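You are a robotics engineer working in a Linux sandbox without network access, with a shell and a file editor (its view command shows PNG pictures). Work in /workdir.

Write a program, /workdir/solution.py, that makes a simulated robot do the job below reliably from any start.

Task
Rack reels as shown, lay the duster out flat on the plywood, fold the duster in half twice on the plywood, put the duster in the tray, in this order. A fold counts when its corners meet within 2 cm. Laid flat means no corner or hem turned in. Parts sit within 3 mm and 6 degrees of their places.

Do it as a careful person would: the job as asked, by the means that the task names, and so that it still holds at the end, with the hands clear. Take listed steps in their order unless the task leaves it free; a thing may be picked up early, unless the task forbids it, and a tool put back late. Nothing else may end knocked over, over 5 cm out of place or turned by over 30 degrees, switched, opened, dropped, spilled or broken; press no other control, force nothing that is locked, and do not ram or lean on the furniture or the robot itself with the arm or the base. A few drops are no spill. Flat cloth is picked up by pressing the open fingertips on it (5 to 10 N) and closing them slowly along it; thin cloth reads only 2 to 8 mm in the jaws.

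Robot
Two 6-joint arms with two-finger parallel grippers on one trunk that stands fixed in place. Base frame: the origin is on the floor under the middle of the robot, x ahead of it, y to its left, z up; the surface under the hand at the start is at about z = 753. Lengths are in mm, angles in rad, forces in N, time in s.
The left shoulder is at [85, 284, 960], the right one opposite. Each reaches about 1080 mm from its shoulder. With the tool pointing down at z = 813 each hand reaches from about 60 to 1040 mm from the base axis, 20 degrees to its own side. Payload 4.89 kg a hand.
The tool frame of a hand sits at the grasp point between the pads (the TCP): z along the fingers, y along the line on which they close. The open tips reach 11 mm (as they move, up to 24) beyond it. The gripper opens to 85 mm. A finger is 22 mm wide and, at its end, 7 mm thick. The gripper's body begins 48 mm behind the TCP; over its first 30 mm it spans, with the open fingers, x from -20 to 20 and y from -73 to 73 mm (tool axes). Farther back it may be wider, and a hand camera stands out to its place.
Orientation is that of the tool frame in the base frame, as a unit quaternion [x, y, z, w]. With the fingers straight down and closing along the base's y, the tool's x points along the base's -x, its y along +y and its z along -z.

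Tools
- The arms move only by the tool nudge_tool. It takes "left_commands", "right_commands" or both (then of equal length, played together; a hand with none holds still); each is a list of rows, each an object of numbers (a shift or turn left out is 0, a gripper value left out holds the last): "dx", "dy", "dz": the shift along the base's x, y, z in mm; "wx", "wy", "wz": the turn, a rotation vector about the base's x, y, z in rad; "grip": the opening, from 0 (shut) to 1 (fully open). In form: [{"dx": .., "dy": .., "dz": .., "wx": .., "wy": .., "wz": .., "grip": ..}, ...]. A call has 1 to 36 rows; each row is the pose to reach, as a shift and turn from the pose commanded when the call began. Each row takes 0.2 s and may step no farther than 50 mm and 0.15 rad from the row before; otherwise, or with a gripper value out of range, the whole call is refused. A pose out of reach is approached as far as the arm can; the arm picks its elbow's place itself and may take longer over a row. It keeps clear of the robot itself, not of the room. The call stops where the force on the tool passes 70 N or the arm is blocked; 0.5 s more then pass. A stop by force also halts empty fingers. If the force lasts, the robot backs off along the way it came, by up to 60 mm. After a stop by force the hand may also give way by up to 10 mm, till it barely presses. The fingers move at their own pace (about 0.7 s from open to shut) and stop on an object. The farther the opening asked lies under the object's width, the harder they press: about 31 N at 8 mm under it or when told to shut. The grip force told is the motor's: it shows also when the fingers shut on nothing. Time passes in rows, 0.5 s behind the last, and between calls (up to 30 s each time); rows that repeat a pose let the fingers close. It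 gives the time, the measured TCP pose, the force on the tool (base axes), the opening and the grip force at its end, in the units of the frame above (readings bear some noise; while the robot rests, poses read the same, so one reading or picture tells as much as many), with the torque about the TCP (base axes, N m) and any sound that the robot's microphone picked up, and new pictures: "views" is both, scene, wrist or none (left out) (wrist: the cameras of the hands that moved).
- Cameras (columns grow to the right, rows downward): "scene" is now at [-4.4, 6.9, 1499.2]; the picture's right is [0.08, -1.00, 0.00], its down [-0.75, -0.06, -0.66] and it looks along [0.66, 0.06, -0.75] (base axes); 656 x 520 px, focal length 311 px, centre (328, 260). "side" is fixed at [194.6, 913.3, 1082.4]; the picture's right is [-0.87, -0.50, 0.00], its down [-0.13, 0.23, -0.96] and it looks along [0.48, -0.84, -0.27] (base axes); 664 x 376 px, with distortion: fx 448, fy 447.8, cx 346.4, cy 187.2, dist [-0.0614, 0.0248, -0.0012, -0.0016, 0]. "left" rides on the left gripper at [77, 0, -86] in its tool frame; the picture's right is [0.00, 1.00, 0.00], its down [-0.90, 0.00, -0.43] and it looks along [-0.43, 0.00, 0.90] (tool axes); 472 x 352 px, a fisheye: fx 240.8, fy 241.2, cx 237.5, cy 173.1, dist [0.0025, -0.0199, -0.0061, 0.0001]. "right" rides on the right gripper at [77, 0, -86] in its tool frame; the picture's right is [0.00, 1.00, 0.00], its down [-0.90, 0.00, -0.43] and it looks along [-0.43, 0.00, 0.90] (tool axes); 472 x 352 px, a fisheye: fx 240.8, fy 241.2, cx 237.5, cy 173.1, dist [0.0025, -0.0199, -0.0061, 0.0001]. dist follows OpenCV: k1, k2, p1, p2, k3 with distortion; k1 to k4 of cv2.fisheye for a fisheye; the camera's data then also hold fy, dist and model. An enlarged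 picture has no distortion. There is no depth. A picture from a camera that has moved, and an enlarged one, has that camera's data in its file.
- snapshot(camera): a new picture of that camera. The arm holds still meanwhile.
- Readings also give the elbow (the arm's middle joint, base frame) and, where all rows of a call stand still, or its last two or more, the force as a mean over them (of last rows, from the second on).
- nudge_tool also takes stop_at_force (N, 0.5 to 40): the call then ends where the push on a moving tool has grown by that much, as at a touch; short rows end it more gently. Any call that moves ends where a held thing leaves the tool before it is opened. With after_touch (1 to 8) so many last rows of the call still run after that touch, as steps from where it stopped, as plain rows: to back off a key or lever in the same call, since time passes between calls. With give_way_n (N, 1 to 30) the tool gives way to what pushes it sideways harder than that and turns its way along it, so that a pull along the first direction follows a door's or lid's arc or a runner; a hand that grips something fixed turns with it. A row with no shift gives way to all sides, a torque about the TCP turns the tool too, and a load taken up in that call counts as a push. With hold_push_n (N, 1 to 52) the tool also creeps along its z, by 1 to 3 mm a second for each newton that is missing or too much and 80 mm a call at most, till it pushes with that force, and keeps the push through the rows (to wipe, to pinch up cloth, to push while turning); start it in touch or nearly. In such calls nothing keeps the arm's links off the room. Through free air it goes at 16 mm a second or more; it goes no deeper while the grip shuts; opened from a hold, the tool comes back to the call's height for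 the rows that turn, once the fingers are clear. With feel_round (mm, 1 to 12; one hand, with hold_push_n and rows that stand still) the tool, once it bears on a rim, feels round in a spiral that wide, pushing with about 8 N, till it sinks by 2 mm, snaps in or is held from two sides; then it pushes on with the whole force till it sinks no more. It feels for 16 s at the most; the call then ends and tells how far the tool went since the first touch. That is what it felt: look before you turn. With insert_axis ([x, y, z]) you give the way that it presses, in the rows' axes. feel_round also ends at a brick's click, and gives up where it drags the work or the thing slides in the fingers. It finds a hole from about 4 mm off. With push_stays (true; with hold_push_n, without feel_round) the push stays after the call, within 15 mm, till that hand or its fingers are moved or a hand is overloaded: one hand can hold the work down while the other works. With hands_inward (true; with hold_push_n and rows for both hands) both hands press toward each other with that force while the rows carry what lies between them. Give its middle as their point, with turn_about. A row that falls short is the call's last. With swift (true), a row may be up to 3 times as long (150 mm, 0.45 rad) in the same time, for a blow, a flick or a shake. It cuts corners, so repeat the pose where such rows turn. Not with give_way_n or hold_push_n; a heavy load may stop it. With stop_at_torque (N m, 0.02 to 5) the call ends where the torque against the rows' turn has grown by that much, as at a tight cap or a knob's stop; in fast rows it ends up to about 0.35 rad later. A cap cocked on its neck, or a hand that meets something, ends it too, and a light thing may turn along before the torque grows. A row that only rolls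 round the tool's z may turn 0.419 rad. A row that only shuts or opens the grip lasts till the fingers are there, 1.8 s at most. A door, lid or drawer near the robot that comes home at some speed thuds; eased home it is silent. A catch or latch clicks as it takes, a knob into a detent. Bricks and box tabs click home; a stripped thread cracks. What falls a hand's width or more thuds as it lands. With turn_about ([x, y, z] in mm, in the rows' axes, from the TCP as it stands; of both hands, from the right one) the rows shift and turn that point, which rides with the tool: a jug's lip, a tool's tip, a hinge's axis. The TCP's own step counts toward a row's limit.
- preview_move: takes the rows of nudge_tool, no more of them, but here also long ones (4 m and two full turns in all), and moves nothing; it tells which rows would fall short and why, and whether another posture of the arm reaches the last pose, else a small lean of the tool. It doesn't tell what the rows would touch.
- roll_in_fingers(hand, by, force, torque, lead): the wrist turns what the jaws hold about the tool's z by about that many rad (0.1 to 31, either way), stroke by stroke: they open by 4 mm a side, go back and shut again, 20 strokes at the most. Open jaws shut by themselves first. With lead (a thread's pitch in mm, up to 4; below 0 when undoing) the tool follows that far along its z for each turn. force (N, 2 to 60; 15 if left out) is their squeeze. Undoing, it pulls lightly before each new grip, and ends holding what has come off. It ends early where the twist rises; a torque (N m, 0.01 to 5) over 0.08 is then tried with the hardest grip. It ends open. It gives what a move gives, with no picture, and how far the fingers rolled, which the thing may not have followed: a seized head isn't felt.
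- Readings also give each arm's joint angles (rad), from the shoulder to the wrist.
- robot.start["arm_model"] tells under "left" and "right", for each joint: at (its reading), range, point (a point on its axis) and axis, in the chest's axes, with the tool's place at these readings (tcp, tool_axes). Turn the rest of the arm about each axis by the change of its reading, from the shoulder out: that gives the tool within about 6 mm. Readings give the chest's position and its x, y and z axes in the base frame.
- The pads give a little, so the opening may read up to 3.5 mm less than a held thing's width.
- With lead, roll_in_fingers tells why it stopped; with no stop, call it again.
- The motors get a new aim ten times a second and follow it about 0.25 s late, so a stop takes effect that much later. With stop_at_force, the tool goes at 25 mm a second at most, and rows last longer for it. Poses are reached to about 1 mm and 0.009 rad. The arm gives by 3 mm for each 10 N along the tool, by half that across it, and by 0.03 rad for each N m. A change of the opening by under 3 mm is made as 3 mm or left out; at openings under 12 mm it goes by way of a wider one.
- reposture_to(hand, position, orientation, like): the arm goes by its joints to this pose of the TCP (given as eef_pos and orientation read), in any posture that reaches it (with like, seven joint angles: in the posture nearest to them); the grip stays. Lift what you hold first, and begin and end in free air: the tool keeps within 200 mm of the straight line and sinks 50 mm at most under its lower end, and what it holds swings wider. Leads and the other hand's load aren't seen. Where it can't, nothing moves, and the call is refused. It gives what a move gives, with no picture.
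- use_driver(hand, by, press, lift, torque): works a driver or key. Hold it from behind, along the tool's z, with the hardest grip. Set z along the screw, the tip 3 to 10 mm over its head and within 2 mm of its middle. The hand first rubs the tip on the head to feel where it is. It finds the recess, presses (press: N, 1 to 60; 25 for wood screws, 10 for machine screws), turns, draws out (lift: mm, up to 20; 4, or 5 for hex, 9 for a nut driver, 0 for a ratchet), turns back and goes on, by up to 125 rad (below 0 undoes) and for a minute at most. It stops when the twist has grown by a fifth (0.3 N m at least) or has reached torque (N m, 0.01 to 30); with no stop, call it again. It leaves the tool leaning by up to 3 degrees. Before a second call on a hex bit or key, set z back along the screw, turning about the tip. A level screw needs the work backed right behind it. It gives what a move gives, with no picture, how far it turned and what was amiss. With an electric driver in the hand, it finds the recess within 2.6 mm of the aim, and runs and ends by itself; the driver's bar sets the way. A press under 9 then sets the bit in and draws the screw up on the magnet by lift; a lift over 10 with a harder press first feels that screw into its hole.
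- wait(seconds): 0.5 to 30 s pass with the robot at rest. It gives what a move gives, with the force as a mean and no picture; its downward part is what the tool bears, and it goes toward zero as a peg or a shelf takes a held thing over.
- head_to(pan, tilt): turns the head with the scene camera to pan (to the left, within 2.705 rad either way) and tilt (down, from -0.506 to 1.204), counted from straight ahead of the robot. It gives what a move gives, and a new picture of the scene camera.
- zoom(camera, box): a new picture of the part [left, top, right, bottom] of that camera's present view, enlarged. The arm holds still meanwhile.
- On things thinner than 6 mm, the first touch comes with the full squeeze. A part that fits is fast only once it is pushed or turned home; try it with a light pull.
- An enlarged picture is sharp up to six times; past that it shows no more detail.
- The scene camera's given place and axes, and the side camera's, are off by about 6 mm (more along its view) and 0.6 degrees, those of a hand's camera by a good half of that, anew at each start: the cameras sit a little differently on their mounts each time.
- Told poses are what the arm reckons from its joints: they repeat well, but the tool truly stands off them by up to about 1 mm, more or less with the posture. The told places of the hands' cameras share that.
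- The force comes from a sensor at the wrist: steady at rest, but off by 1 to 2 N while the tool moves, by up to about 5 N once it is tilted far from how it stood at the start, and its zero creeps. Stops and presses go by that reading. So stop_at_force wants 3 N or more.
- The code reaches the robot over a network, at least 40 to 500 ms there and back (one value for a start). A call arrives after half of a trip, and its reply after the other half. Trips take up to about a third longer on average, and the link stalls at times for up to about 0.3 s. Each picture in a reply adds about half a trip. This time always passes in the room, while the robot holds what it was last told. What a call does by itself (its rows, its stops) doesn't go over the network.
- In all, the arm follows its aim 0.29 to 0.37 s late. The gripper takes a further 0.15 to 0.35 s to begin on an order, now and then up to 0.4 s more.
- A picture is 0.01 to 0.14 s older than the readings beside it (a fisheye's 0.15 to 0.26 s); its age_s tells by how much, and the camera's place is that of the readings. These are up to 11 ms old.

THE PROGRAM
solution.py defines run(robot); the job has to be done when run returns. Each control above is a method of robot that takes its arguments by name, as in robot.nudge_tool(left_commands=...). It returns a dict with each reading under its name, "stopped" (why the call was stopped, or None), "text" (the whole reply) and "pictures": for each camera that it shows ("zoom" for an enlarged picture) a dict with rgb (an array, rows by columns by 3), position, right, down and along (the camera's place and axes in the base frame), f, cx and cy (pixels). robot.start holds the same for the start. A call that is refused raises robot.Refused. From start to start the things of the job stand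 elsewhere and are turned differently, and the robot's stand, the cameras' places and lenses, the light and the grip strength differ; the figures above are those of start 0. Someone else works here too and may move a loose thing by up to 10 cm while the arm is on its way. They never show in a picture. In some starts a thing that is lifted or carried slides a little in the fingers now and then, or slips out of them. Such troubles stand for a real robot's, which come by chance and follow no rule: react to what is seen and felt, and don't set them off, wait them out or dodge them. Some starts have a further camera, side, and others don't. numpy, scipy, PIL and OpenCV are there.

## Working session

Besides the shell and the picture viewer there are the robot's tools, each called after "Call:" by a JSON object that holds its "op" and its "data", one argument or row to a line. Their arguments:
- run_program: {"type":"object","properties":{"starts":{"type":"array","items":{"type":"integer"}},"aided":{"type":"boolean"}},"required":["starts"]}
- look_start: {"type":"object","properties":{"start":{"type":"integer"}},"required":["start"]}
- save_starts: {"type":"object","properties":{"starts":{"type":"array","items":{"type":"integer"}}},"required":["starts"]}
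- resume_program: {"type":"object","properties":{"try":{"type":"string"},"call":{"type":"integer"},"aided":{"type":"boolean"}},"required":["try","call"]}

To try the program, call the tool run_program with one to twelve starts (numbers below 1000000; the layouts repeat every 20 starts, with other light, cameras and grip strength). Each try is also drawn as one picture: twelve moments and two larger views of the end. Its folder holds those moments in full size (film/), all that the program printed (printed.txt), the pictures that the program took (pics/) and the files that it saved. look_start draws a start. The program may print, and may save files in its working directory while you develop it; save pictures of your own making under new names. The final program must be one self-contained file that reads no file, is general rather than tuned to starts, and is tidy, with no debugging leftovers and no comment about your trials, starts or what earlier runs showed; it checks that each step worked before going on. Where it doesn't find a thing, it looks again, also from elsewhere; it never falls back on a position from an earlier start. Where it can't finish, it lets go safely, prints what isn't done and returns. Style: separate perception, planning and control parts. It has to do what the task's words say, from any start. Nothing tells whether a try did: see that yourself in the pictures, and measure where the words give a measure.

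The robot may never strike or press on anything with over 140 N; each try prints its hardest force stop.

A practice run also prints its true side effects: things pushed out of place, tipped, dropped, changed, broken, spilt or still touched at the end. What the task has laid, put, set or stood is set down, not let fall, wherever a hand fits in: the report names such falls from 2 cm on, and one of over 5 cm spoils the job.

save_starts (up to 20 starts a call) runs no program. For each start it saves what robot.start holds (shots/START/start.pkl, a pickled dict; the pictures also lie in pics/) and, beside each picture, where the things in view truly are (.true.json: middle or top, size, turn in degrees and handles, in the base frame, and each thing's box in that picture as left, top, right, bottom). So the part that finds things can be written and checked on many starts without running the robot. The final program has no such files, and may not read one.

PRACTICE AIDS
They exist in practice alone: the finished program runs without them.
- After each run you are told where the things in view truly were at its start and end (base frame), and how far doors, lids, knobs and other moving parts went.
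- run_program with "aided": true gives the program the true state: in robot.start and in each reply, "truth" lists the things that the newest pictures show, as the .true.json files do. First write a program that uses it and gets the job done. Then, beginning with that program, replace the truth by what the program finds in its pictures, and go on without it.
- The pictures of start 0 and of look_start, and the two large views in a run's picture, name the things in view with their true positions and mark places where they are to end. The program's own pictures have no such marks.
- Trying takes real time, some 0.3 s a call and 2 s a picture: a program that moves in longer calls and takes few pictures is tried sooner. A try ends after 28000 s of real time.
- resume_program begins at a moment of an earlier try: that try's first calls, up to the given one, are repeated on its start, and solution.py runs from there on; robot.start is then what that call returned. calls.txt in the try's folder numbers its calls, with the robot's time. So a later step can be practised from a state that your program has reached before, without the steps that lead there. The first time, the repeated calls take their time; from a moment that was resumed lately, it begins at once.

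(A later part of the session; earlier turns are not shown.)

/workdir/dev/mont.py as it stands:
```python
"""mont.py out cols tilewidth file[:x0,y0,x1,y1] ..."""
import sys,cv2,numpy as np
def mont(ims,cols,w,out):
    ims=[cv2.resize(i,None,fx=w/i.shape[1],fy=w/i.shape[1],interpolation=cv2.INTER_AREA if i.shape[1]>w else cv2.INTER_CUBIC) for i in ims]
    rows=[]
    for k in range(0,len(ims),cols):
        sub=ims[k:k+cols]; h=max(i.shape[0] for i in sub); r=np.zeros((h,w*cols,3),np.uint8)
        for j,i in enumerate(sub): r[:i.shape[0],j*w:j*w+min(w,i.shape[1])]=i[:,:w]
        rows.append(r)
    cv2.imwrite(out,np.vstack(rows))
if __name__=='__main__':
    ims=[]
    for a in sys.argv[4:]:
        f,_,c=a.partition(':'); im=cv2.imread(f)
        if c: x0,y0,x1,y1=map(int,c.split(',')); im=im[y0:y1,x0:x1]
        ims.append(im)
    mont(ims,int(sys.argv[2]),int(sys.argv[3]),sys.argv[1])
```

```bash
cd /workdir && sed -n 1090,1570p solution.py
```

```text
    def __init__(self, arms):
        self.arms = arms
        self.area = arms.pose("left").position[:2] + [60.0, 0.0]
        self.reels = {}  # the loose reels, by colour and size
        self.spots = []  # where reels have stood
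        self.met = []  # where the fingers have met something since their last hold, as posts
        self.rack = None
        self.home = None  # where the reel in the jaws can be set down
        self.unchecked = None  # the reel that was taken last, until it has been seen on its peg

    def run(self):
        self.arms.gains["left"] = colour_gains(persist(lambda: self.view_from(self.area, 0.0, 420)))
        setback = "the reels did not stay on the rack"
        for _ in range(ATTEMPTS):
            try:
                self.put_back()
                self.survey()
                crowding = [key for key, reel in self.reels.items() if crowds_a_peg(reel, self.rack)]
                if self.missing():
                    self.set_aside(*self.find_fallen())
                elif crowding:
                    self.set_aside(self.aim(crowding[0])[1])
                elif self.wanted() or self.unchecked:
                    self.rack_all()
                else:
                    return
            except Trouble as trouble:
                print(f"Setback: {trouble}.")
                setback = trouble
        raise GiveUp(setback)

    def wanted(self):
        """The reels that are not yet on the rack, in the order in which they are to go on it."""
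        return [(colour, size) for size in range(3) for colour in (2, 1, 0) if self.rack.levels[colour] <= size]

    def missing(self):
        return [key for key in self.wanted() if key not in self.reels]

    def rack_all(self):
        if not self.arms.mend["left"].any():
            self.calibrate_camera()
        if self.unchecked and self.rack.levels[self.unchecked.colour] > self.unchecked.size:
            self.square_up(self.unchecked)
        while self.wanted():
            reel, yaw = self.pick(self.wanted()[0])
            self.place(reel, yaw)
            self.square_up(reel)
        self.area = self.rack.middle

    def view_from(self, target, yaw, height, slant=0.25):
        self.arms.rise("left", TRAVEL_Z)
        gap = None if self.home else OPEN
        self.arms.move(left=[viewing_pose("left", target, yaw, height, slant).with_gap(gap)], rest=2)
        return self.arms.look("left")

    def note_reels(self, view, centre, half):
        """Take down the loose reels that a view shows."""
        found = {(reel.colour, reel.size): reel for reel in reversed(find_reels(view, centre, half))
                 if not (self.rack and on_rack(view, reel.top, self.rack.peg(reel.colour)))}
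        self.reels.update(found)
        return found

    def survey(self):
        """Find the rack and the reels that are still loose, looking from further places as needed."""
        self.reels, fresh = {}, False
        for shift, yaw in SURVEY:
            target = self.area + shift
            view = self.view_from(target, yaw, 420)
            rack = find_rack(view, target, 400)
            if rack and fresh:
                self.rack.levels = list(map(max, rack.levels, self.rack.levels))
            elif rack:
                self.rack, fresh = rack, True
            self.note_reels(view, target, 400)
            if fresh and not self.missing():
                break
        if self.rack is None:
            raise GiveUp("the rack was not found")
        self.reels = {key: reel for key, reel in self.reels.items() if key in self.wanted()}
        places = [reel.top[:2] for reel in self.reels.values()]
        self.area = np.mean(places + [self.rack.middle], axis=0)
        self.spots += places

    def calibrate_camera(self):
        """Learn how the hand camera sits on its mount by looking at the reels from several sides."""
        sightings = []
        for yaw, height in ((0.0, 420), (1.0, 330), (0.0, 250), (-1.0, 330)):
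            view = self.view_from(self.area, yaw, height)
            sightings += [(view, key, reel.rim, reel.radius - RIM_INSET)
                          for key, reel in self.note_reels(view, self.area, 330).items()]
        sightings = [s for s in sightings if distance(s[2].centre, self.reels[s[1]].top) < 25]
        if sightings:
            self.arms.mend["left"] = calibrate(sightings)
        view = View(view.picture, self.arms.mend["left"])
        self.rack = find_rack(view, self.area, 400) or self.rack
        self.note_reels(view, self.area, 330)

    def obstacles(self, key):
        """What the hand has to keep clear of when it takes this reel, as posts."""
        return rack_posts(self.rack) + reel_posts(reel for k, reel in self.reels.items() if k != key) + self.met

    def plan_grasp(self, key):
        return plan_reel_grasp(self.reels[key], self.obstacles(key))

    def aim(self, key):
        """Take a last look at a reel from right above it; give the yaw and the pose that take it."""
        for _ in range(3):
            expected = self.reels[key].top
            self.arms.rise("left", TRAVEL_Z)
            self.arms.move(left=[self.plan_grasp(key)[1].raised_to(TRAVEL_Z)], rest=2)
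            if key not in self.note_reels(self.arms.look("left"), expected, 170):
                raise Trouble(f"the {reel_name(*key)} is no longer where it was")
            if distance(self.reels[key].top, expected) < 12:
                break
        return self.plan_grasp(key)

    def reach_down(self, grasp, leeway):
        """Lower the open fingers round a reel; if they are stopped too high, the next grasp avoids the place."""
        if self.arms.feel(6, left=grasp) and self.arms.pose("left").position[2] > grasp.position[2] + leeway:
            self.met += finger_posts(grasp)
            raise Trouble("the fingers met something on their way down to a reel")
        self.met = []

    def pick(self, key):
        yaw, grasp = self.aim(key)
        arms, reel = self.arms, self.reels[key]
        arms.move(left=[grasp.raised_to(TRAVEL_Z - 15), grasp.shifted(UP * (grip_depth(reel.size) + 8))], step=35)
        self.reach_down(grasp, 0)
        arms.set_gap(left=0.0)
        if not -4.5 < arms.gap("left") - 2 * reel.radius < 2.5:
            arms.set_gap(left=grasp.gap)
            raise Trouble(f"the jaws did not close on the {reel_name(*key)}")
        self.home, self.unchecked = grasp, self.reels.pop(key)
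        return reel, yaw

    def place(self, reel, yaw):
        """Bring the held reel over its peg, look at both, and thread it on."""
        arms, name = self.arms, reel_name(reel.colour, reel.size)
        for attempt in range(4):
            facing = wrap(yaw + self.rack.axis - reel.spokes, np.pi / 2)
            hover = Pose(at(self.rack.peg(reel.colour) + heading(facing) * 20, TRAVEL_Z + 10), facing_down(facing))
            arms.move(left=[arms.pose("left").raised_to(TRAVEL_Z), hover], step=40, rest=2)
            view, hand = arms.look("left", NEAR_BOX), arms.pose("left")
            top = hand.position + UP * (grip_depth(reel.size) - tip_reach(2 * reel.radius))
            held = find_held_reel(view, reel.colour, reel.size, top, at(left_of(heading(facing)), 0))
            if held is None or not self.holds(reel.size):
                raise Trouble(f"the {name} does not sit in the jaws")
            peg = read_peg(view, self.rack.peg(reel.colour), reel.colour, [reel.size], reach=6.0)
            if peg is None:
                self.find_rack_again()
                if self.rack.levels[reel.colour] != reel.size:
                    raise Trouble(f"the peg is not ready for the {name}")
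            elif self.thread(plan_reel_seat(hand, held, peg[0], self.rack.axis), reel.size, attempt > 0):
                self.rack.levels[reel.colour] += 1
                return self.release(reel)
        raise Trouble(f"the {name} did not go onto its peg")

    def square_up(self, reel):
        """Look at the reel that was just racked, and turn it on its peg if its spokes are not square."""
        arms, top = self.arms, at(self.rack.peg(reel.colour), stack_top(reel.size + 1))
        if distance(arms.pose("left").position, top) > 15:
            over = Pose(at(top, TRAVEL_Z + 10), facing_down(wrap(self.rack.axis, np.pi / 2)), 2 * reel.radius + 11)
            arms.move(left=[over], rest=2)
        for _ in range(3):
            above = arms.pose("left")
            seated = read_reel(arms.look("left", NEAR_BOX), top, reel.size, 4.0)
            if seated is None or seated.colour != reel.colour:
                raise Trouble(f"the {reel_name(reel.colour, reel.size)} is not to be seen on its peg")
            turn = wrap(self.rack.axis - seated.spokes, np.pi / 2)
            if abs(turn) < 0.07:
                break
            grasp = Pose(seated.top + UP * (tip_reach(2 * reel.radius) - grip_depth(reel.size)), above.rotation)
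            arms.move(step=25, left=[grasp.raised_to(TRAVEL_Z), grasp.shifted(UP * 20)])
            arms.feel(6, left=grasp)
            arms.set_gap(left=0.0)
            arms.move(left=[Pose(grasp.position, Rotation.from_rotvec(UP * turn) * grasp.rotation)], rest=1)
            self.release(reel)
        self.unchecked = None

    def release(self, reel):
        self.arms.set_gap(left=2 * reel.radius + 11)
        self.home = None
        self.arms.move(left=[self.arms.pose("left").raised_to(TRAVEL_Z + 10)], rest=2)

    def find_rack_again(self):
        for yaw in (0.0, 0.7, -0.7):
            target = (self.area + self.rack.middle) / 2
            rack = find_rack(self.view_from(target, yaw, 380), self.rack.middle, 300)
            if rack:
                self.rack = rack
                return
        raise Trouble("the rack is not to be seen")

    def thread(self, seat, size, search):
        """Lower the held reel over the peg to its seat; with `search`, feel for the peg if it is missed."""
        arms = self.arms
        run = PEG_TOP_Z - stack_top(size)
        arms.move(left=[seat.shifted(UP * (run + 14)), seat.shifted(UP * (run + 5))], step=25)
        arms.feel(7, left=seat.shifted(-UP * 3))
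        if search and self.holds(size) and arms.pose("left").position[2] > seat.position[2] + run - 8:
            arms.play({"left": [arms.pose("left")] * 2}, hold_push_n=5, feel_round=5)
            arms.feel(7, left=arms.pose("left").raised_to(seat.position[2] - 3))
        if not self.holds(size):
            raise Trouble("a reel slipped out of the jaws over its peg")
        return arms.pose("left").position[2] < seat.position[2] + 6

    def holds(self, size):
        return self.arms.gap("left") > 2 * REEL_RADII[size] - 5

    def known_wire(self, colour):
        """What has this colour and is accounted for, as posts."""
        radii = (DISC_RADIUS, *REEL_RADII)[:self.rack.levels[colour] + 1]
        return ([(*self.rack.peg(colour), radius, stack_top(level)) for level, radius in enumerate(radii)]
                + reel_posts(reel for reel in self.reels.values() if reel.colour == colour))

    def find_fallen(self):
        """The grasp for a missing reel that lies on its side or leans on something, and the lean to set it down."""
        for target, yaw in itertools.product((self.rack.middle, np.mean(self.spots + [self.area], axis=0)), (0.0, 0.7)):
            view = self.view_from(target, yaw, 400, 0.1)
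            for colour, size in self.missing():
                known = self.known_wire(colour)
                for patch in find_wire(view, target, 300, colour, known):
                    if distance(within_reach("left", at(patch.centre, TRAVEL_Z)), patch.centre) > 1:
                        continue
                    above = self.view_from(patch.centre, 0.0, 280, 0.1)
                    for close in find_wire(above, patch.centre, 70, colour, known):
                        if distance(close.centre, patch.centre) < 15:
                            return plan_fallen_grasp(close, size, self.obstacles((colour, size)))
        raise GiveUp("not found: " + ", ".join(reel_name(*key) for key in self.missing()))

    def set_aside(self, grasp, lean=0.0):
        """Take a reel that has fallen, and stand it on a free place of the table."""
        arms = self.arms
        arms.move(left=[grasp.raised_to(TRAVEL_Z)], rest=1)
        self.reach_down(grasp, 12)
        arms.set_gap(left=0.0)
        place = free_place(self.spots + [self.area], self.reels.values(), self.rack)
        rotation = facing_down(1.2) * Rotation.from_rotvec([0, lean, 0]) if lean else grasp.rotation
        self.home = Pose(at(place, TABLE_Z + 22), rotation, grasp.gap)
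        self.put_back()

    def put_back(self):
        """Set a reel that is still in the jaws down on the table, and lift the hand clear."""
        arms, place = self.arms, self.home
        self.home = None
        if place:
            arms.set_gap(left=0.0)
            if arms.gap("left") > 20:
                arms.rise("left", TRAVEL_Z)
                over = place.with_gap(None)
                arms.move(left=[over.raised_to(TRAVEL_Z), over.shifted(UP * 45)])
                arms.feel(5, left=over.shifted(-UP * 8))
            arms.set_gap(left=place.gap)  # jaws that lost their reel may have shut on a peg
        arms.rise("left", TRAVEL_Z)


# ======================================================================================
# The job: spreading, folding and stowing the duster
# ======================================================================================

class Folding:
    """Takes the duster from a heap to the tray, and judges by its outline how far each step got."""

    def __init__(self, arms, rack):
        self.arms, self.rack = arms, rack
        self.stage = HEAP
        self.outline = self.place = self.board = self.tray = None
        self.lowest = None  # the corner that the second fold covers
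        self.spreads = 0
        self.misses = 0  # attempts in a row in which the fingers took no hold

    def run(self):
        persist(self.find_things)
        for _ in range(ATTEMPTS):
            try:
                (self.spread, self.fold_first, self.fold_second, self.stow)[self.stage]()
            except Trouble as trouble:
                print(f"Setback: {trouble}.")
                persist(self.let_go)
            self.judge(persist(self.view_duster))
            if self.stage == STOWED:
                return
        raise GiveUp("the duster did not take the shape asked for")

    def view_from(self, hand, target, height, slant=0.25, box=WIDE_BOX):
        self.arms.travel(rest=2, **{hand: viewing_pose(hand, target, 0.0, height, slant).with_gap(OPEN)})
        return self.arms.look(hand, box)

    def overviews(self):
        self.arms.travel()
        yield from map(self.arms.look_round, (0.0, 0.4, -0.4))
        for (hand, side), ahead in itertools.product(SIDES.items(), (520, 720)):
            yield self.view_from(hand, [ahead, 180 * side], 450)

    def search(self, name, finder):
        """What the finder makes of the first overview in which it finds anything."""
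        for view in self.overviews():
            found = finder(view)
            if found is not None:
                return found
        raise GiveUp(f"the {name} was not found")

    def search_duster(self):
        return self.search("duster", lambda view: find_duster(view, [650, 0], 650, cell=3.0)).middle

    def find_things(self):
        self.place = self.search_duster()
        view = self.view_duster()
        self.board = find_plywood(view, self.place, 420)
        if self.board is None:
            self.board = self.search("plywood", lambda overview: find_plywood(overview, self.place, 420))
        self.judge(view)

    def view_duster(self):
        """A view from above the duster, wherever it is now."""
        for _ in range(4):
            in_tray = self.tray is not None and distance(self.place, self.tray[0]) < TRAY_SIDE / 2
            view = self.view_from("right" if in_tray else "left", self.place, 430)
            outline, expected = find_duster(view, self.place, 330), self.place
            self.place = outline.middle if outline else self.search_duster()
            if outline and distance(self.place, expected) < 50:
                return view
        raise GiveUp("the duster is not to be seen from above")

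    def judge(self, view):
        """Take down the furthest stage that the duster can have reached and that its outline bears out."""
        for stage in range(self.stage + 1, HEAP, -1):
            outline = find_duster(view, self.place, 330, stage)
            if outline and outline.has_shape(stage) and self.is_in_place(view, outline, stage):
                self.stage, self.outline = stage, outline
                return
        self.stage = HEAP

    def is_in_place(self, view, outline, stage):
        if stage == STOWED:
            tray = find_tray(view, self.place, 300) or self.tray
            return tray is not None and outline.lies_within(tray[0], TRAY_SIDE, tray[1])
        if stage == self.stage:
            return True
        room_to_fold = stage != FLAT or outline.middle[0] > folding_place(self.board, self.rack)[0] - 22
        return room_to_fold and outline.lies_within(self.board, np.add(PLYWOOD_SIZE, 10))

    def take_up(self, pinches):
        self.misses += 1
        self.arms.take_up(pinches)
        self.misses = 0

    def spread(self):
        """Hang the duster up by two corners, or else by two other ends, and trail it out on the plywood."""
        arms = self.arms
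        view = self.view_duster() if self.spreads else self.view_from("left", self.place, 330, 0.12, CLOSE_BOX)
        outline = find_duster(view, self.place, 330)
        if outline is None:
            raise Trouble("the duster has gone")
        plans = plan_spreads(outline, self.board, self.rack)
        self.spreads += 1
        if self.misses >= len(plans) or (self.spreads % 5 == 0 and outline.area < 0.95 * DUSTER_SIDE ** 2):
            return self.loosen(outline)
        plan = plans[self.misses]
        self.take_up(plan.pinches)
        self.place = folding_place(self.board, self.rack)
        if plan.sense < 0:
            self.place[0] = self.board[0] - (50 if plan.sure else 15)
        lifted = {hand: [arms.pose(hand).shifted(UP * 70)] if plan.sure else [] for hand in SIDES}
        holds, paths = self.plan_trailing(plan, 266.0 if plan.sure else self.stretch(plan))
        arms.move(step=25, rest=3, **{hand: lifted[hand] + paths[hand][:2] for hand in SIDES})
        arms.move(step=20, **{hand: paths[hand][2:] for hand in SIDES})
        arms.play({hand: hold.opening(arms.gap(hand)) for hand, hold in holds.items()})

    def plan_trailing(self, plan, apart):
        """The holds and the paths that lay the duster down; one that may slip is kept over the plywood."""
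        holds = spread_holds(self.place, plan.sense, apart)
        limits = (0, np.inf) if plan.sure else (self.board[0] - 185, self.board[0] + 185)
        return holds, {hand: spread_path(hand, hold, self.arms.gap(hand), plan.sense, limits)
                       for hand, hold in holds.items()}

    def stretch(self, plan):
        """Hang the duster up and draw the hands apart until it is taut; tell how far apart they are to stay."""
        arms = self.arms
        slack = min(distance(*(pinch.tip for pinch in plan.pinches.values())) - 5, 300)
        arms.move(step=25, rest=2, **{hand: [arms.pose(hand).shifted(UP * 70), path[0]]
                                      for hand, path in self.plan_trailing(plan, slack)[1].items()})
        arms.feel(3, **{hand: path[0] for hand, path in self.plan_trailing(plan, 340)[1].items()})
        return max(distance(arms.pose("left").position, arms.pose("right").position) - 25, slack)

    def loosen(self, outline):
        """Hang the duster up by one end and trail it out, so that other corners come free."""
        hand, pinch = plan_loosening(outline, self.board, self.rack, self.spreads)
        if not can_reach(hand, pinch):
            raise Trouble("the duster is out of reach")
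        self.take_up({hand: pinch})
        self.trail_out(hand)

    def trail_out(self, hand):
        arms, held = self.arms, self.arms.pose(hand)
        upright = facing_down(bearing(-left_of(held.rotation.apply([0, 1, 0]))))
        path = trailing_path(hand, upright, self.board)
        arms.move(step=30, rest=3, **{hand: [Pose(within_reach(hand, at(held.position, 1100)), upright), path[0]]})
        arms.move(step=20, **{hand: path[1:]})
        arms.set_gap(**{hand: 45.0})
        self.place = self.board

    def fold_first(self):
        self.fold(plan_first_fold(self.outline.corners()))

    def fold_second(self):
        self.lowest = self.outline.corners()[1]
        self.fold(plan_second_fold(self.outline.squared_corners()))

    def fold(self, plan):
        arms = self.arms
        self.take_up({hand: pinch for hand, (pinch, _) in plan.items()})
        arms.move(step=28, **{hand: pinch.arch(arms.gap(hand), goal) for hand, (pinch, goal) in plan.items()})
        arms.set_gap(**{hand: arms.gap(hand) + 21 for hand in plan})
        arms.move(step=30, **{hand: [arms.pose(hand).shifted(at(pinch.inward * 42, 35))]
                              for hand, (pinch, _) in plan.items()})
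        self.place = self.place + np.mean([goal - pinch.tip for pinch, goal in plan.values()], axis=0)[:2] * 0.31

    def stow(self):
        """Carry the folded duster by its four corners and lay it down in the tray."""
        arms = self.arms
        rough = self.tray or self.search("tray", lambda view: find_tray(view, self.board, 700, 3.0))
        self.tray = find_tray(self.view_from("right", rough[0], 400), rough[0], 300)
        if self.tray is None:
            raise Trouble("the tray is not where it was seen")
        pinch = packet_pinch(self.outline.corners(), self.lowest, self.misses)
        self.take_up({"right": pinch})
        gap = arms.gap("right")
        approach = hold_in_tray(pinch, *self.tray).path(gap, PACKET_LANDING[:1])
        arms.move(step=25, rest=2, right=pinch.path(gap, PACKET_LIFT) + approach)
        seen = find_tray(View(arms.robot.snapshot(camera="right")["pictures"]["right"]), self.tray[0], 300)
        if seen and distance(seen[0], self.tray[0]) > 20:
            self.tray = seen
        hold = hold_in_tray(pinch, *self.tray)
        arms.move(step=20, right=hold.path(gap, PACKET_LANDING))
        arms.play({"right": hold.opening(gap)})
        self.place = self.tray[0]

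    def let_go(self):
        """Lay down what the hands still hold, and open them."""
        arms = self.arms
        holding = [hand for hand in SIDES if 1.5 < arms.gap(hand) < 20]
        aloft = [hand for hand in holding if arms.pose(hand).position[2] > PLYWOOD_Z + 70]
        if len(aloft) == 1:
            arms.travel(**{aloft[0]: arms.pose(aloft[0])})
            self.trail_out(aloft[0])
        elif aloft:
            shift = at(self.board - np.mean([arms.pose(hand).position[:2] for hand in aloft], axis=0), 0)
            arms.feel(8, **{hand: arms.pose(hand).shifted(shift).raised_to(PLYWOOD_Z + 40) for hand in aloft})
        arms.set_gap(**{hand: max(arms.gap(hand), 40.0) for hand in SIDES})


# ======================================================================================
# The job as a whole
# ======================================================================================

STEPS = ("rack the reels", "lay the duster out flat", "fold it once", "fold it again", "put it in the tray")


def attempt(action):
    """Do one step of clearing up; if it fails, the next one is still tried."""
    try:
        persist(action)
    except Trouble as trouble:
        print(f"While clearing up: {trouble}.")


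def run(robot):
    arms = Arms(robot)
    racking, folding = Racking(arms), None
    try:
        persist(lambda: arms.travel(left=arms.pose("left")))
        racking.run()
        folding = Folding(arms, racking.rack)
        folding.run()
        print("The reels are racked, and the duster lies folded in the tray.")
    except (GiveUp, Trouble, robot.Refused) as reason:
        print(f"Not done: {', '.join(STEPS[folding.stage + 1 if folding else 0:])} ({reason}).")
        attempt(folding.let_go if folding else racking.put_back)
    attempt(arms.travel)
```

```bash
cd /workdir && awk 'length>120{print FILENAME": "FNR": "length}' solution.py; python3 -m pyflakes solution.py 2>&1 | head; grep -n "DEV\|truth\|open(" solution.py; cp solution.py dev/final_v4.py; rm -rf dev/src_v4; cp -r src dev/src_v4; cat dev/pk.py; cat dev/stages.py
```

```text
python3.13: No module named pyflakes
import glob,re,ast,numpy as np,sys
rows=[]
for d in sorted(sum((glob.glob(f'runs/{a}_*') for a in sys.argv[1:]),[])):
    try: M=open(d+'/moves.txt').read().split('\n'); L=open(d+'/log.txt').read().split('\n')
    except: continue
    for i in [i for i,l in enumerate(L) if '] tray (' in l]:
        cl=[l for l in L[i:] if 'closed' in l][:1]
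        if not cl: continue
        t=cl[0].split(']')[0]+']'
        j=[k for k,m in enumerate(M) if t in m][0]
        P=lambda m:np.array(re.search(r'\| r \[([^\]]*)\]',m).group(1).split(),float)
        F=lambda m:np.array(re.search(r' F\[([^\]]*)\]',m).group(1).split(),float)
        g,f=map(float,re.search(r'gap (\S+) gf (\S+)',M[j]).groups())
        pre=[l for l in L[:i] if 'TRUE' in l][-1]; post=[l for l in L[i:] if 'TRUE' in l][:1]
        if not post: continue
        T=ast.literal_eval(pre.split(' ',3)[3]); C=np.array(T[0]); D=np.array(ast.literal_eval(post[0].split(' ',3)[3])[0]); C=C[np.argsort(C[:,2])]
        m=lambda C:max(np.hypot(*(a-b)[:2]) for a in C for b in C)
        u=np.array([.707,.707]); w=np.array([-.707,.707]); p=P(M[j])
        rows.append((g,f'{d[5:]:14s} gap {g} gf {f:.0f} | z {P(M[j-1])[2]:.1f}>{p[2]:.1f} F {F(M[j-1])[2]:.0f}>{F(M[j])[2]:.0f} | along',np.round((C[:,:2]-p[:2])@u).astype(int).tolist(),'across',np.round((C[:,:2]-p[:2])@w).astype(int).tolist(),'z',(C[:,2]-750).tolist(),'%.0f>%.0f'%(m(C),m(D))))
for r in sorted(rows): print(*r[1:])
import sys,glob,json,cv2,numpy as np
sys.path.insert(0,'/workdir'); sys.path.insert(0,'/workdir/dev')
import solution as S
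from mont import mont
def view(f):
    j=json.load(open(f[:-3]+'json')); j['rgb']=cv2.imread(f)[...,::-1]
    return S.View(j)
rows=[]
for d in sorted(glob.glob(f'runs/{sys.argv[1]}_start*')):
    Z=sorted(glob.glob(d+'/pics/*_zoom.png'))
    if not Z: continue
    pick=[Z[-5],Z[-4],Z[-3],Z[-1]]; t=[]
    for st,f in enumerate(pick,1):
        v=view(f); c=v.position[:2]+[100,0]
        o=S.find_duster(v,c,330,st)
        if o is None: t.append(np.zeros((230,230,3),np.uint8)); continue
        half=190 if st<3 else 125
        p=S.PlanView(v,o.middle,half,753+(5,5,11,22,22)[st],0.5)
        im=np.clip(p.rgb,0,255).astype(np.uint8)[...,::-1].copy()
        cv2.line(im,(20,im.shape[0]-15),(60,im.shape[0]-15),(255,0,255),6)
        im=cv2.resize(im,(230,230),interpolation=cv2.INTER_AREA)
        cv2.putText(im,d.split('start')[1]+(' ok' if o.has_shape(st) else ' ??'),(4,14),0,0.5,(255,255,255),2); t.append(im)
    rows+=t
mont(rows,8,230,'dev/o.png')
```

Call:
{"op": "run_program", "data": {
  "starts": [6000,6001,6002,6003,6004,6005,6006,6007,6008,6009],
  "aided": false
}}

```text
start 6000: the program ran to its end; ended at 347 s after 172 calls; force stops 0; side effects: none; picture: runs/063_start6000/film.png
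truly, at the start (base frame, mm): reel rack middle [814.0, 391.0, 795.0], turned 85.0 degrees; large red reel middle [680.0, 369.0, 762.0], turned -77.0 degrees; large green reel middle [678.0, 286.0, 762.0], turned -169.0 degrees; large blue reel middle [671.0, 478.0, 762.0], turned -104.0 degrees; medium red reel middle [599.0, 299.0, 762.0], turned -101.0 degrees; medium green reel middle [498.0, 451.0, 762.0], turned -20.0 degrees; medium blue reel middle [556.0, 372.0, 762.0], turned 31.0 degrees; small red reel middle [507.0, 515.0, 762.0], turned 79.0 degrees; small green reel middle [595.0, 459.0, 762.0], turned 118.0 degrees; small blue reel middle [480.0, 328.0, 762.0], turned -114.0 degrees; duster middle [712.0, 76.0, 771.0], its own corners [[668.0, 107.0, 756.0], [689.0, 0.0, 756.0], [818.0, -20.0, 758.0], [689.0, 205.0, 757.0]], 36% lying open; plywood top [655.0, 40.0, 753.0], turned -90.0 degrees; tray top [578.0, -302.0, 754.0], turned -90.0 degrees; tray middle [578.0, -302.0, 765.0], turned -90.0 degrees
truly, at the end (base frame, mm): reel rack middle [814.0, 391.0, 795.0], turned 85.0 degrees; large red reel middle [808.0, 316.0, 771.0], turned -94.0 degrees; large green reel middle [814.0, 392.0, 771.0], turned 175.0 degrees; large blue reel middle [820.0, 468.0, 771.0], turned -95.0 degrees; medium red reel middle [808.0, 316.0, 795.0], turned -95.0 degrees; medium green reel middle [815.0, 392.0, 795.0], turned -95.0 degrees; medium blue reel middle [821.0, 467.0, 795.0], turned -5.0 degrees; small red reel middle [808.0, 316.0, 819.0], turned 85.0 degrees; small green reel middle [815.0, 391.0, 819.0], turned 86.0 degrees; small blue reel middle [821.0, 467.0, 819.0], turned -95.0 degrees; duster middle [569.0, -306.0, 766.0], its own corners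 [[491.0, -373.0, 774.0], [492.0, -374.0, 757.0], [491.0, -384.0, 761.0], [496.0, -386.0, 767.0]], 27% lying open; plywood top [655.0, 40.0, 753.0], turned -90.0 degrees; tray top [578.0, -302.0, 754.0], turned -90.0 degrees; tray middle [578.0, -302.0, 765.0], turned -90.0 degrees; plug middle [716.0, -445.0, 768.0], turned 67.0 degrees; relay middle [736.0, -564.0, 767.0], turned 0.0 degrees
The reels are racked, and the duster lies folded in the tray.

start 6001: the program ran to its end; ended at 369 s after 171 calls; force stops 0; side effects: none; picture: runs/063_start6001/film.png
truly, at the start (base frame, mm): reel rack middle [817.0, 403.0, 795.0], turned -89.0 degrees; large red reel middle [711.0, 413.0, 762.0], turned -96.0 degrees; large green reel middle [688.0, 304.0, 762.0], turned -95.0 degrees; large blue reel middle [711.0, 508.0, 762.0], turned 17.0 degrees; medium red reel middle [590.0, 290.0, 762.0], turned 56.0 degrees; medium green reel middle [637.0, 400.0, 762.0], turned -84.0 degrees; medium blue reel middle [518.0, 312.0, 762.0], turned -92.0 degrees; small red reel middle [567.0, 420.0, 762.0], turned -157.0 degrees; small green reel middle [568.0, 528.0, 762.0], turned 112.0 degrees; small blue reel middle [462.0, 388.0, 762.0], turned -178.0 degrees; duster middle [661.0, -16.0, 770.0], its own corners [[626.0, 27.0, 756.0], [612.0, -80.0, 756.0], [713.0, -141.0, 757.0], [686.0, 120.0, 757.0]], 37% lying open; plywood top [655.0, 40.0, 753.0], turned -90.0 degrees; tray top [566.0, -339.0, 754.0], turned -87.0 degrees; tray middle [566.0, -339.0, 765.0], turned -87.0 degrees
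truly, at the end (base frame, mm): reel rack middle [817.0, 403.0, 795.0], turned -89.0 degrees; large red reel middle [815.0, 479.0, 771.0], turned -90.0 degrees; large green reel middle [817.0, 403.0, 771.0], turned -90.0 degrees; large blue reel middle [817.0, 327.0, 771.0], turned 1.0 degrees; medium red reel middle [816.0, 479.0, 795.0], turned 90.0 degrees; medium green reel middle [817.0, 403.0, 795.0], turned -89.0 degrees; medium blue reel middle [817.0, 327.0, 795.0], turned -89.0 degrees; small red reel middle [816.0, 479.0, 819.0], turned -179.0 degrees; small green reel middle [817.0, 403.0, 819.0], turned 91.0 degrees; small blue reel middle [818.0, 326.0, 819.0], turned -179.0 degrees; duster middle [561.0, -341.0, 766.0], its own corners [[492.0, -417.0, 775.0], [489.0, -416.0, 758.0], [495.0, -428.0, 761.0], [495.0, -427.0, 767.0]], 26% lying open; plywood top [655.0, 40.0, 753.0], turned -90.0 degrees; tray top [566.0, -339.0, 754.0], turned -87.0 degrees; tray middle [566.0, -339.0, 765.0], turned -87.0 degrees; plug middle [716.0, -445.0, 768.0], turned 67.0 degrees; relay middle [736.0, -564.0, 767.0], turned 0.0 degrees
The reels are racked, and the duster lies folded in the tray.

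start 6002: the program ran to its end; ended at 405 s after 177 calls; force stops 0; side effects: none; picture: runs/063_start6002/film.png
truly, at the start (base frame, mm): reel rack middle [839.0, 442.0, 795.0], turned -86.0 degrees; large red reel middle [729.0, 441.0, 762.0], turned -90.0 degrees; large green reel middle [710.0, 355.0, 762.0], turned -88.0 degrees; large blue reel middle [729.0, 540.0, 762.0], turned -77.0 degrees; medium red reel middle [555.0, 321.0, 764.0], turned 141.0 degrees; medium green reel middle [610.0, 566.0, 762.0], turned -7.0 degrees; medium blue reel middle [619.0, 463.0, 762.0], turned -75.0 degrees; small red reel middle [537.0, 562.0, 762.0], turned -83.0 degrees; small green reel middle [538.0, 485.0, 762.0], turned 32.0 degrees; small blue reel middle [530.0, 390.0, 762.0], turned -67.0 degrees; duster middle [719.0, 55.0, 771.0], its own corners [[683.0, 93.0, 756.0], [662.0, -6.0, 756.0], [779.0, -77.0, 757.0], [744.0, 188.0, 757.0]], 37% lying open; plywood top [705.0, 90.0, 753.0], turned -90.0 degrees; tray top [628.0, -252.0, 754.0], turned -90.0 degrees; tray middle [628.0, -252.0, 765.0], turned -90.0 degrees
truly, at the end (base frame, mm): reel rack middle [839.0, 442.0, 795.0], turned -86.0 degrees; large red reel middle [835.0, 518.0, 771.0], turned -86.0 degrees; large green reel middle [840.0, 442.0, 771.0], turned -86.0 degrees; large blue reel middle [844.0, 366.0, 771.0], turned -87.0 degrees; medium red reel middle [835.0, 518.0, 795.0], turned -177.0 degrees; medium green reel middle [840.0, 442.0, 795.0], turned 3.0 degrees; medium blue reel middle [845.0, 366.0, 795.0], turned -87.0 degrees; small red reel middle [835.0, 518.0, 819.0], turned -86.0 degrees; small green reel middle [840.0, 442.0, 819.0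], turned 93.0 degrees; small blue reel middle [845.0, 367.0, 819.0], turned -87.0 degrees; duster middle [624.0, -252.0, 766.0], its own corners [[548.0, -323.0, 773.0], [553.0, -328.0, 758.0], [558.0, -338.0, 762.0], [551.0, -335.0, 768.0]], 27% lying open; plywood top [705.0, 90.0, 753.0], turned -90.0 degrees; tray top [628.0, -252.0, 754.0], turned -90.0 degrees; tray middle [628.0, -252.0, 765.0], turned -90.0 degrees
The reels are racked, and the duster lies folded in the tray.

start 6003: the program ran to its end; ended at 321 s after 171 calls; force stops 0; side effects: none; picture: runs/063_start6003/film.png
truly, at the start (base frame, mm): reel rack middle [793.0, 405.0, 795.0], turned -85.0 degrees; large red reel middle [680.0, 416.0, 762.0], turned -90.0 degrees; large green reel middle [680.0, 336.0, 762.0], turned -110.0 degrees; large blue reel middle [694.0, 507.0, 762.0], turned -13.0 degrees; medium red reel middle [494.0, 350.0, 762.0], turned -160.0 degrees; medium green reel middle [560.0, 564.0, 762.0], turned 139.0 degrees; medium blue reel middle [588.0, 357.0, 762.0], turned 129.0 degrees; small red reel middle [476.0, 526.0, 762.0], turned -122.0 degrees; small green reel middle [506.0, 456.0, 762.0], turned -148.0 degrees; small blue reel middle [569.0, 488.0, 762.0], turned -174.0 degrees; duster middle [689.0, 13.0, 770.0], its own corners [[655.0, 57.0, 756.0], [635.0, -48.0, 756.0], [732.0, -119.0, 757.0], [728.0, 149.0, 757.0]], 37% lying open; plywood top [655.0, 40.0, 753.0], turned -90.0 degrees; tray top [569.0, -343.0, 754.0], turned -88.0 degrees; tray middle [569.0, -343.0, 765.0], turned -88.0 degrees; shard middle [808.0, -326.0, 757.0], turned 147.0 degrees
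truly, at the end (base frame, mm): reel rack middle [793.0, 405.0, 795.0], turned -85.0 degrees; large red reel middle [786.0, 481.0, 771.0], turned -84.0 degrees; large green reel middle [793.0, 405.0, 771.0], turned -85.0 degrees; large blue reel middle [799.0, 330.0, 771.0], turned 6.0 degrees; medium red reel middle [787.0, 481.0, 795.0], turned -174.0 degrees; medium green reel middle [794.0, 405.0, 795.0], turned -175.0 degrees; medium blue reel middle [800.0, 329.0, 795.0], turned 95.0 degrees; small red reel middle [787.0, 482.0, 819.0], turned -85.0 degrees; small green reel middle [793.0, 405.0, 819.0], turned -175.0 degrees; small blue reel middle [800.0, 329.0, 819.0], turned -174.0 degrees; duster middle [556.0, -341.0, 766.0], its own corners [[489.0, -422.0, 777.0], [489.0, -422.0, 759.0], [498.0, -428.0, 764.0], [492.0, -432.0, 772.0]], 27% lying open; plywood top [655.0, 40.0, 753.0], turned -90.0 degrees; tray top [569.0, -343.0, 754.0], turned -88.0 degrees; tray middle [569.0, -343.0, 765.0], turned -88.0 degrees; plug middle [716.0, -445.0, 768.0], turned 67.0 degrees; relay middle [736.0, -564.0, 767.0], turned 0.0 degrees
The reels are racked, and the duster lies folded in the tray.

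start 6004: the program ran to its end; ended at 339 s after 179 calls; force stops 0; side effects: none; picture: runs/063_start6004/film.png
truly, at the start (base frame, mm): reel rack middle [755.0, 445.0, 795.0], turned -90.0 degrees; large red reel middle [606.0, 437.0, 762.0], turned 66.0 degrees; large green reel middle [855.0, 474.0, 762.0], turned -68.0 degrees; large blue reel middle [650.0, 568.0, 762.0], turned -104.0 degrees; medium red reel middle [603.0, 358.0, 762.0], turned -105.0 degrees; medium green reel middle [569.0, 532.0, 762.0], turned -92.0 degrees; medium blue reel middle [501.0, 456.0, 762.0], turned -111.0 degrees; small red reel middle [576.0, 594.0, 762.0], turned -161.0 degrees; small green reel middle [491.0, 350.0, 762.0], turned -130.0 degrees; small blue reel middle [513.0, 576.0, 762.0], turned 89.0 degrees; duster middle [703.0, 48.0, 771.0], its own corners [[658.0, 71.0, 756.0], [674.0, -30.0, 756.0], [807.0, -53.0, 756.0], [679.0, 180.0, 757.0]], 37% lying open; plywood top [655.0, 90.0, 753.0], turned -90.0 degrees; tray top [566.0, -268.0, 754.0], turned -90.0 degrees; tray middle [566.0, -268.0, 765.0], turned -90.0 degrees; leaflet middle [1007.0, 384.0, 883.0], turned -90.0 degrees
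truly, at the end (base frame, mm): reel rack middle [755.0, 445.0, 795.0], turned -90.0 degrees; large red reel middle [755.0, 521.0, 771.0], turned 0.0 degrees; large green reel middle [755.0, 445.0, 771.0], turned -90.0 degrees; large blue reel middle [755.0, 369.0, 771.0], turned -90.0 degrees; medium red reel middle [756.0, 521.0, 795.0], turned -91.0 degrees; medium green reel middle [756.0, 445.0, 795.0], turned -91.0 degrees; medium blue reel middle [755.0, 369.0, 795.0], turned -90.0 degrees; small red reel middle [756.0, 521.0, 819.0], turned 180.0 degrees; small green reel middle [756.0, 446.0, 819.0], turned -91.0 degrees; small blue reel middle [756.0, 369.0, 819.0], turned 90.0 degrees; duster middle [558.0, -271.0, 766.0], its own corners [[484.0, -344.0, 774.0], [486.0, -347.0, 757.0], [494.0, -359.0, 761.0], [487.0, -356.0, 766.0]], 26% lying open; plywood top [655.0, 90.0, 753.0], turned -90.0 degrees; tray top [566.0, -268.0, 754.0], turned -90.0 degrees; tray middle [566.0, -268.0, 765.0], turned -90.0 degrees; plug middle [716.0, -395.0, 768.0], turned 67.0 degrees; relay middle [736.0, -514.0, 767.0], turned 0.0 degrees
Setback: the fingers met something on their way down to a reel.
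The reels are racked, and the duster lies folded in the tray.

start 6005: the program ran to its end; ended at 321 s after 171 calls; force stops 0; side effects: none; picture: runs/063_start6005/film.png
truly, at the start (base frame, mm): reel rack middle [753.0, 403.0, 795.0], turned -94.0 degrees; large red reel middle [641.0, 426.0, 762.0], turned -72.0 degrees; large green reel middle [620.0, 327.0, 762.0], turned -79.0 degrees; large blue reel middle [634.0, 522.0, 762.0], turned 55.0 degrees; medium red reel middle [510.0, 314.0, 762.0], turned -3.0 degrees; medium green reel middle [451.0, 465.0, 762.0], turned -84.0 degrees; medium blue reel middle [433.0, 535.0, 762.0], turned 21.0 degrees; small red reel middle [530.0, 420.0, 762.0], turned -31.0 degrees; small green reel middle [530.0, 482.0, 762.0], turned 163.0 degrees; small blue reel middle [440.0, 363.0, 762.0], turned -61.0 degrees; duster middle [650.0, 16.0, 770.0], its own corners [[617.0, 61.0, 756.0], [594.0, -44.0, 756.0], [702.0, -116.0, 757.0], [686.0, 147.0, 758.0]], 38% lying open; plywood top [605.0, 40.0, 753.0], turned -90.0 degrees; tray top [522.0, -308.0, 754.0], turned -87.0 degrees; tray middle [522.0, -308.0, 765.0], turned -87.0 degrees
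truly, at the end (base frame, mm): reel rack middle [753.0, 403.0, 795.0], turned -94.0 degrees; large red reel middle [758.0, 478.0, 771.0], turned -95.0 degrees; large green reel middle [753.0, 403.0, 771.0], turned -94.0 degrees; large blue reel middle [747.0, 327.0, 771.0], turned 86.0 degrees; medium red reel middle [758.0, 478.0, 795.0], turned -4.0 degrees; medium green reel middle [753.0, 402.0, 795.0], turned -95.0 degrees; medium blue reel middle [747.0, 327.0, 795.0], turned 86.0 degrees; small red reel middle [758.0, 478.0, 819.0], turned -4.0 degrees; small green reel middle [753.0, 402.0, 819.0], turned 86.0 degrees; small blue reel middle [748.0, 327.0, 819.0], turned -94.0 degrees; duster middle [515.0, -310.0, 766.0], its own corners [[442.0, -385.0, 777.0], [444.0, -386.0, 759.0], [449.0, -394.0, 763.0], [447.0, -395.0, 773.0]], 27% lying open; plywood top [605.0, 40.0, 753.0], turned -90.0 degrees; tray top [522.0, -308.0, 754.0], turned -87.0 degrees; tray middle [522.0, -308.0, 765.0], turned -87.0 degrees; plug middle [666.0, -445.0, 768.0], turned 67.0 degrees; wire coil middle [729.0, -448.0, 800.0], turned -83.0 degrees
The reels are racked, and the duster lies folded in the tray.

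start 6006: the program ran to its end; ended at 340 s after 172 calls; force stops 0; side effects: none; picture: runs/063_start6006/film.png
truly, at the start (base frame, mm): reel rack middle [810.0, 194.0, 797.0], turned -98.0 degrees; large red reel middle [445.0, 281.0, 762.0], turned -31.0 degrees; large green reel middle [642.0, 168.0, 762.0], turned -92.0 degrees; large blue reel middle [598.0, 355.0, 762.0], turned 10.0 degrees; medium red reel middle [545.0, 127.0, 762.0], turned -144.0 degrees; medium green reel middle [692.0, 265.0, 762.0], turned 172.0 degrees; medium blue reel middle [545.0, 236.0, 762.0], turned -143.0 degrees; small red reel middle [490.0, 390.0, 762.0], turned 52.0 degrees; small green reel middle [724.0, 378.0, 762.0], turned -28.0 degrees; small blue reel middle [460.0, 171.0, 762.0], turned -57.0 degrees; duster middle [751.0, -142.0, 771.0], its own corners [[703.0, -99.0, 756.0], [703.0, -211.0, 756.0], [808.0, -257.0, 758.0], [763.0, -2.0, 762.0]], 36% lying open; plywood top [655.0, -110.0, 753.0], turned -90.0 degrees; tray top [578.0, -452.0, 754.0], turned -90.0 degrees; tray middle [578.0, -452.0, 765.0], turned -90.0 degrees; leaflet middle [986.0, 159.0, 883.0], turned -89.0 degrees
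truly, at the end (base frame, mm): reel rack middle [810.0, 193.0, 797.0], turned -98.0 degrees; large red reel middle [821.0, 268.0, 771.0], turned -8.0 degrees; large green reel middle [811.0, 193.0, 773.0], turned -98.0 degrees; large blue reel middle [800.0, 117.0, 774.0], turned -7.0 degrees; medium red reel middle [822.0, 269.0, 795.0], turned 172.0 degrees; medium green reel middle [811.0, 194.0, 797.0], turned 172.0 degrees; medium blue reel middle [800.0, 118.0, 798.0], turned 173.0 degrees; small red reel middle [822.0, 269.0, 819.0], turned 82.0 degrees; small green reel middle [811.0, 194.0, 821.0], turned -8.0 degrees; small blue reel middle [800.0, 118.0, 822.0], turned -98.0 degrees; duster middle [571.0, -455.0, 766.0], its own corners [[495.0, -525.0, 777.0], [499.0, -531.0, 757.0], [505.0, -541.0, 762.0], [499.0, -538.0, 767.0]], 27% lying open; plywood top [655.0, -110.0, 753.0], turned -90.0 degrees; tray top [578.0, -452.0, 754.0], turned -90.0 degrees; tray middle [578.0, -452.0, 765.0], turned -90.0 degrees; plug middle [716.0, -595.0, 768.0], turned 67.0 degrees; wire coil middle [778.0, -598.0, 800.0], turned -83.0 degrees
The reels are racked, and the duster lies folded in the tray.

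start 6007: the program ran to its end; ended at 348 s after 181 calls; force stops 0; side effects: none; picture: runs/063_start6007/film.png
truly, at the start (base frame, mm): reel rack middle [743.0, 297.0, 795.0], turned 88.0 degrees; large red reel middle [625.0, 305.0, 762.0], turned -119.0 degrees; large green reel middle [584.0, 200.0, 762.0], turned -57.0 degrees; large blue reel middle [636.0, 417.0, 762.0], turned -7.0 degrees; medium red reel middle [472.0, 404.0, 762.0], turned -54.0 degrees; medium green reel middle [543.0, 439.0, 762.0], turned -96.0 degrees; medium blue reel middle [841.0, 285.0, 762.0], turned 47.0 degrees; small red reel middle [550.0, 315.0, 762.0], turned -114.0 degrees; small green reel middle [485.0, 244.0, 762.0], turned 23.0 degrees; small blue reel middle [494.0, 167.0, 763.0], turned -39.0 degrees; duster middle [711.0, -9.0, 771.0], its own corners [[673.0, 35.0, 756.0], [668.0, -77.0, 759.0], [769.0, -127.0, 757.0], [720.0, 129.0, 757.0]], 36% lying open; plywood top [655.0, -60.0, 753.0], turned -90.0 degrees; tray top [563.0, -404.0, 754.0], turned -88.0 degrees; tray middle [563.0, -404.0, 765.0], turned -88.0 degrees; shard middle [808.0, -426.0, 757.0], turned 147.0 degrees; shard middle [783.0, -466.0, 754.0], turned 168.0 degrees
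truly, at the end (base frame, mm): reel rack middle [743.0, 297.0, 795.0], turned 88.0 degrees; large red reel middle [739.0, 222.0, 771.0], turned -92.0 degrees; large green reel middle [743.0, 298.0, 771.0], turned -92.0 degrees; large blue reel middle [746.0, 373.0, 771.0], turned -3.0 degrees; medium red reel middle [740.0, 221.0, 795.0], turned -93.0 degrees; medium green reel middle [743.0, 298.0, 795.0], turned -92.0 degrees; medium blue reel middle [746.0, 374.0, 795.0], turned -3.0 degrees; small red reel middle [739.0, 222.0, 819.0], turned -93.0 degrees; small green reel middle [744.0, 298.0, 819.0], turned -2.0 degrees; small blue reel middle [746.0, 374.0, 819.0], turned -5.0 degrees; duster middle [555.0, -405.0, 766.0], its own corners [[482.0, -479.0, 774.0], [487.0, -480.0, 757.0], [490.0, -492.0, 761.0], [487.0, -492.0, 767.0]], 27% lying open; plywood top [655.0, -60.0, 753.0], turned -90.0 degrees; tray top [563.0, -404.0, 754.0], turned -88.0 degrees; tray middle [563.0, -404.0, 765.0], turned -88.0 degrees; plug middle [716.0, -545.0, 768.0], turned 67.0 degrees; wire coil middle [778.0, -548.0, 800.0], turned -83.0 degrees
Setback: the jaws did not close on the large red reel.
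The reels are racked, and the duster lies folded in the tray.

start 6008: the program ran to its end; ended at 399 s after 173 calls; force stops 0; side effects: none; picture: runs/063_start6008/film.png
truly, at the start (base frame, mm): reel rack middle [699.0, 345.0, 795.0], turned 69.0 degrees; large red reel middle [485.0, 346.0, 762.0], turned 70.0 degrees; large green reel middle [544.0, 249.0, 762.0], turned -93.0 degrees; large blue reel middle [568.0, 444.0, 762.0], turned -81.0 degrees; medium red reel middle [472.0, 254.0, 762.0], turned -87.0 degrees; medium green reel middle [472.0, 451.0, 762.0], turned -14.0 degrees; medium blue reel middle [360.0, 450.0, 762.0], turned -10.0 degrees; small red reel middle [375.0, 268.0, 762.0], turned -126.0 degrees; small green reel middle [412.0, 345.0, 762.0], turned -106.0 degrees; small blue reel middle [353.0, 378.0, 762.0], turned -166.0 degrees; duster middle [558.0, -7.0, 771.0], its own corners [[507.0, 24.0, 756.0], [526.0, -88.0, 761.0], [656.0, -113.0, 757.0], [571.0, 138.0, 757.0]], 38% lying open; plywood top [555.0, -10.0, 753.0], turned -90.0 degrees; tray top [471.0, -384.0, 754.0], turned -89.0 degrees; tray middle [471.0, -384.0, 765.0], turned -89.0 degrees; shard middle [708.0, -376.0, 757.0], turned 147.0 degrees
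truly, at the end (base frame, mm): reel rack middle [699.0, 345.0, 795.0], turned 69.0 degrees; large red reel middle [672.0, 274.0, 771.0], turned 69.0 degrees; large green reel middle [699.0, 345.0, 771.0], turned -111.0 degrees; large blue reel middle [726.0, 416.0, 771.0], turned -111.0 degrees; medium red reel middle [672.0, 274.0, 795.0], turned -112.0 degrees; medium green reel middle [700.0, 345.0, 795.0], turned -22.0 degrees; medium blue reel middle [726.0, 415.0, 795.0], turned -22.0 degrees; small red reel middle [672.0, 275.0, 819.0], turned -111.0 degrees; small green reel middle [700.0, 344.0, 819.0], turned -112.0 degrees; small blue reel middle [726.0, 415.0, 819.0], turned 158.0 degrees; duster middle [462.0, -384.0, 766.0], its own corners [[389.0, -462.0, 777.0], [393.0, -462.0, 759.0], [401.0, -471.0, 763.0], [392.0, -470.0, 766.0]], 27% lying open; plywood top [555.0, -10.0, 753.0], turned -90.0 degrees; tray top [471.0, -384.0, 754.0], turned -89.0 degrees; tray middle [471.0, -384.0, 765.0], turned -89.0 degrees; plug middle [616.0, -495.0, 768.0], turned 67.0 degrees; wire coil middle [678.0, -498.0, 800.0], turned -83.0 degrees
The reels are racked, and the duster lies folded in the tray.

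start 6009: the program ran to its end; ended at 323 s after 173 calls; force stops 0; side effects: none; picture: runs/063_start6009/film.png
truly, at the start (base frame, mm): reel rack middle [771.0, 270.0, 795.0], turned 99.0 degrees; large red reel middle [666.0, 289.0, 762.0], turned -89.0 degrees; large green reel middle [630.0, 215.0, 762.0], turned -85.0 degrees; large blue reel middle [665.0, 391.0, 762.0], turned -104.0 degrees; medium red reel middle [551.0, 210.0, 762.0], turned -167.0 degrees; medium green reel middle [576.0, 380.0, 762.0], turned -90.0 degrees; medium blue reel middle [474.0, 438.0, 762.0], turned -160.0 degrees; small red reel middle [543.0, 441.0, 762.0], turned 73.0 degrees; small green reel middle [598.0, 285.0, 762.0], turned -49.0 degrees; small blue reel middle [485.0, 229.0, 762.0], turned -67.0 degrees; duster middle [637.0, -82.0, 771.0], its own corners [[573.0, -51.0, 756.0], [613.0, -161.0, 756.0], [718.0, -189.0, 756.0], [599.0, 39.0, 756.0]], 34% lying open; plywood top [655.0, -60.0, 753.0], turned -90.0 degrees; tray top [578.0, -402.0, 754.0], turned -90.0 degrees; tray middle [578.0, -402.0, 765.0], turned -90.0 degrees; shard middle [808.0, -426.0, 757.0], turned 147.0 degrees
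truly, at the end (base frame, mm): reel rack middle [771.0, 270.0, 795.0], turned 99.0 degrees; large red reel middle [783.0, 195.0, 771.0], turned -81.0 degrees; large green reel middle [772.0, 271.0, 771.0], turned -81.0 degrees; large blue reel middle [759.0, 346.0, 771.0], turned -81.0 degrees; medium red reel middle [784.0, 196.0, 795.0], turned -171.0 degrees; medium green reel middle [772.0, 271.0, 795.0], turned -82.0 degrees; medium blue reel middle [760.0, 346.0, 795.0], turned -171.0 degrees; small red reel middle [784.0, 196.0, 819.0], turned 98.0 degrees; small green reel middle [772.0, 271.0, 819.0], turned -81.0 degrees; small blue reel middle [760.0, 346.0, 819.0], turned -81.0 degrees; duster middle [572.0, -401.0, 766.0], its own corners [[498.0, -474.0, 774.0], [502.0, -476.0, 757.0], [505.0, -488.0, 760.0], [500.0, -484.0, 766.0]], 26% lying open; plywood top [655.0, -60.0, 753.0], turned -90.0 degrees; tray top [578.0, -402.0, 754.0], turned -90.0 degrees; tray middle [578.0, -402.0, 765.0], turned -90.0 degrees; plug middle [716.0, -545.0, 768.0], turned 67.0 degrees; wire coil middle [778.0, -548.0, 800.0], turned -83.0 degrees
The reels are racked, and the duster lies folded in the tray.
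```

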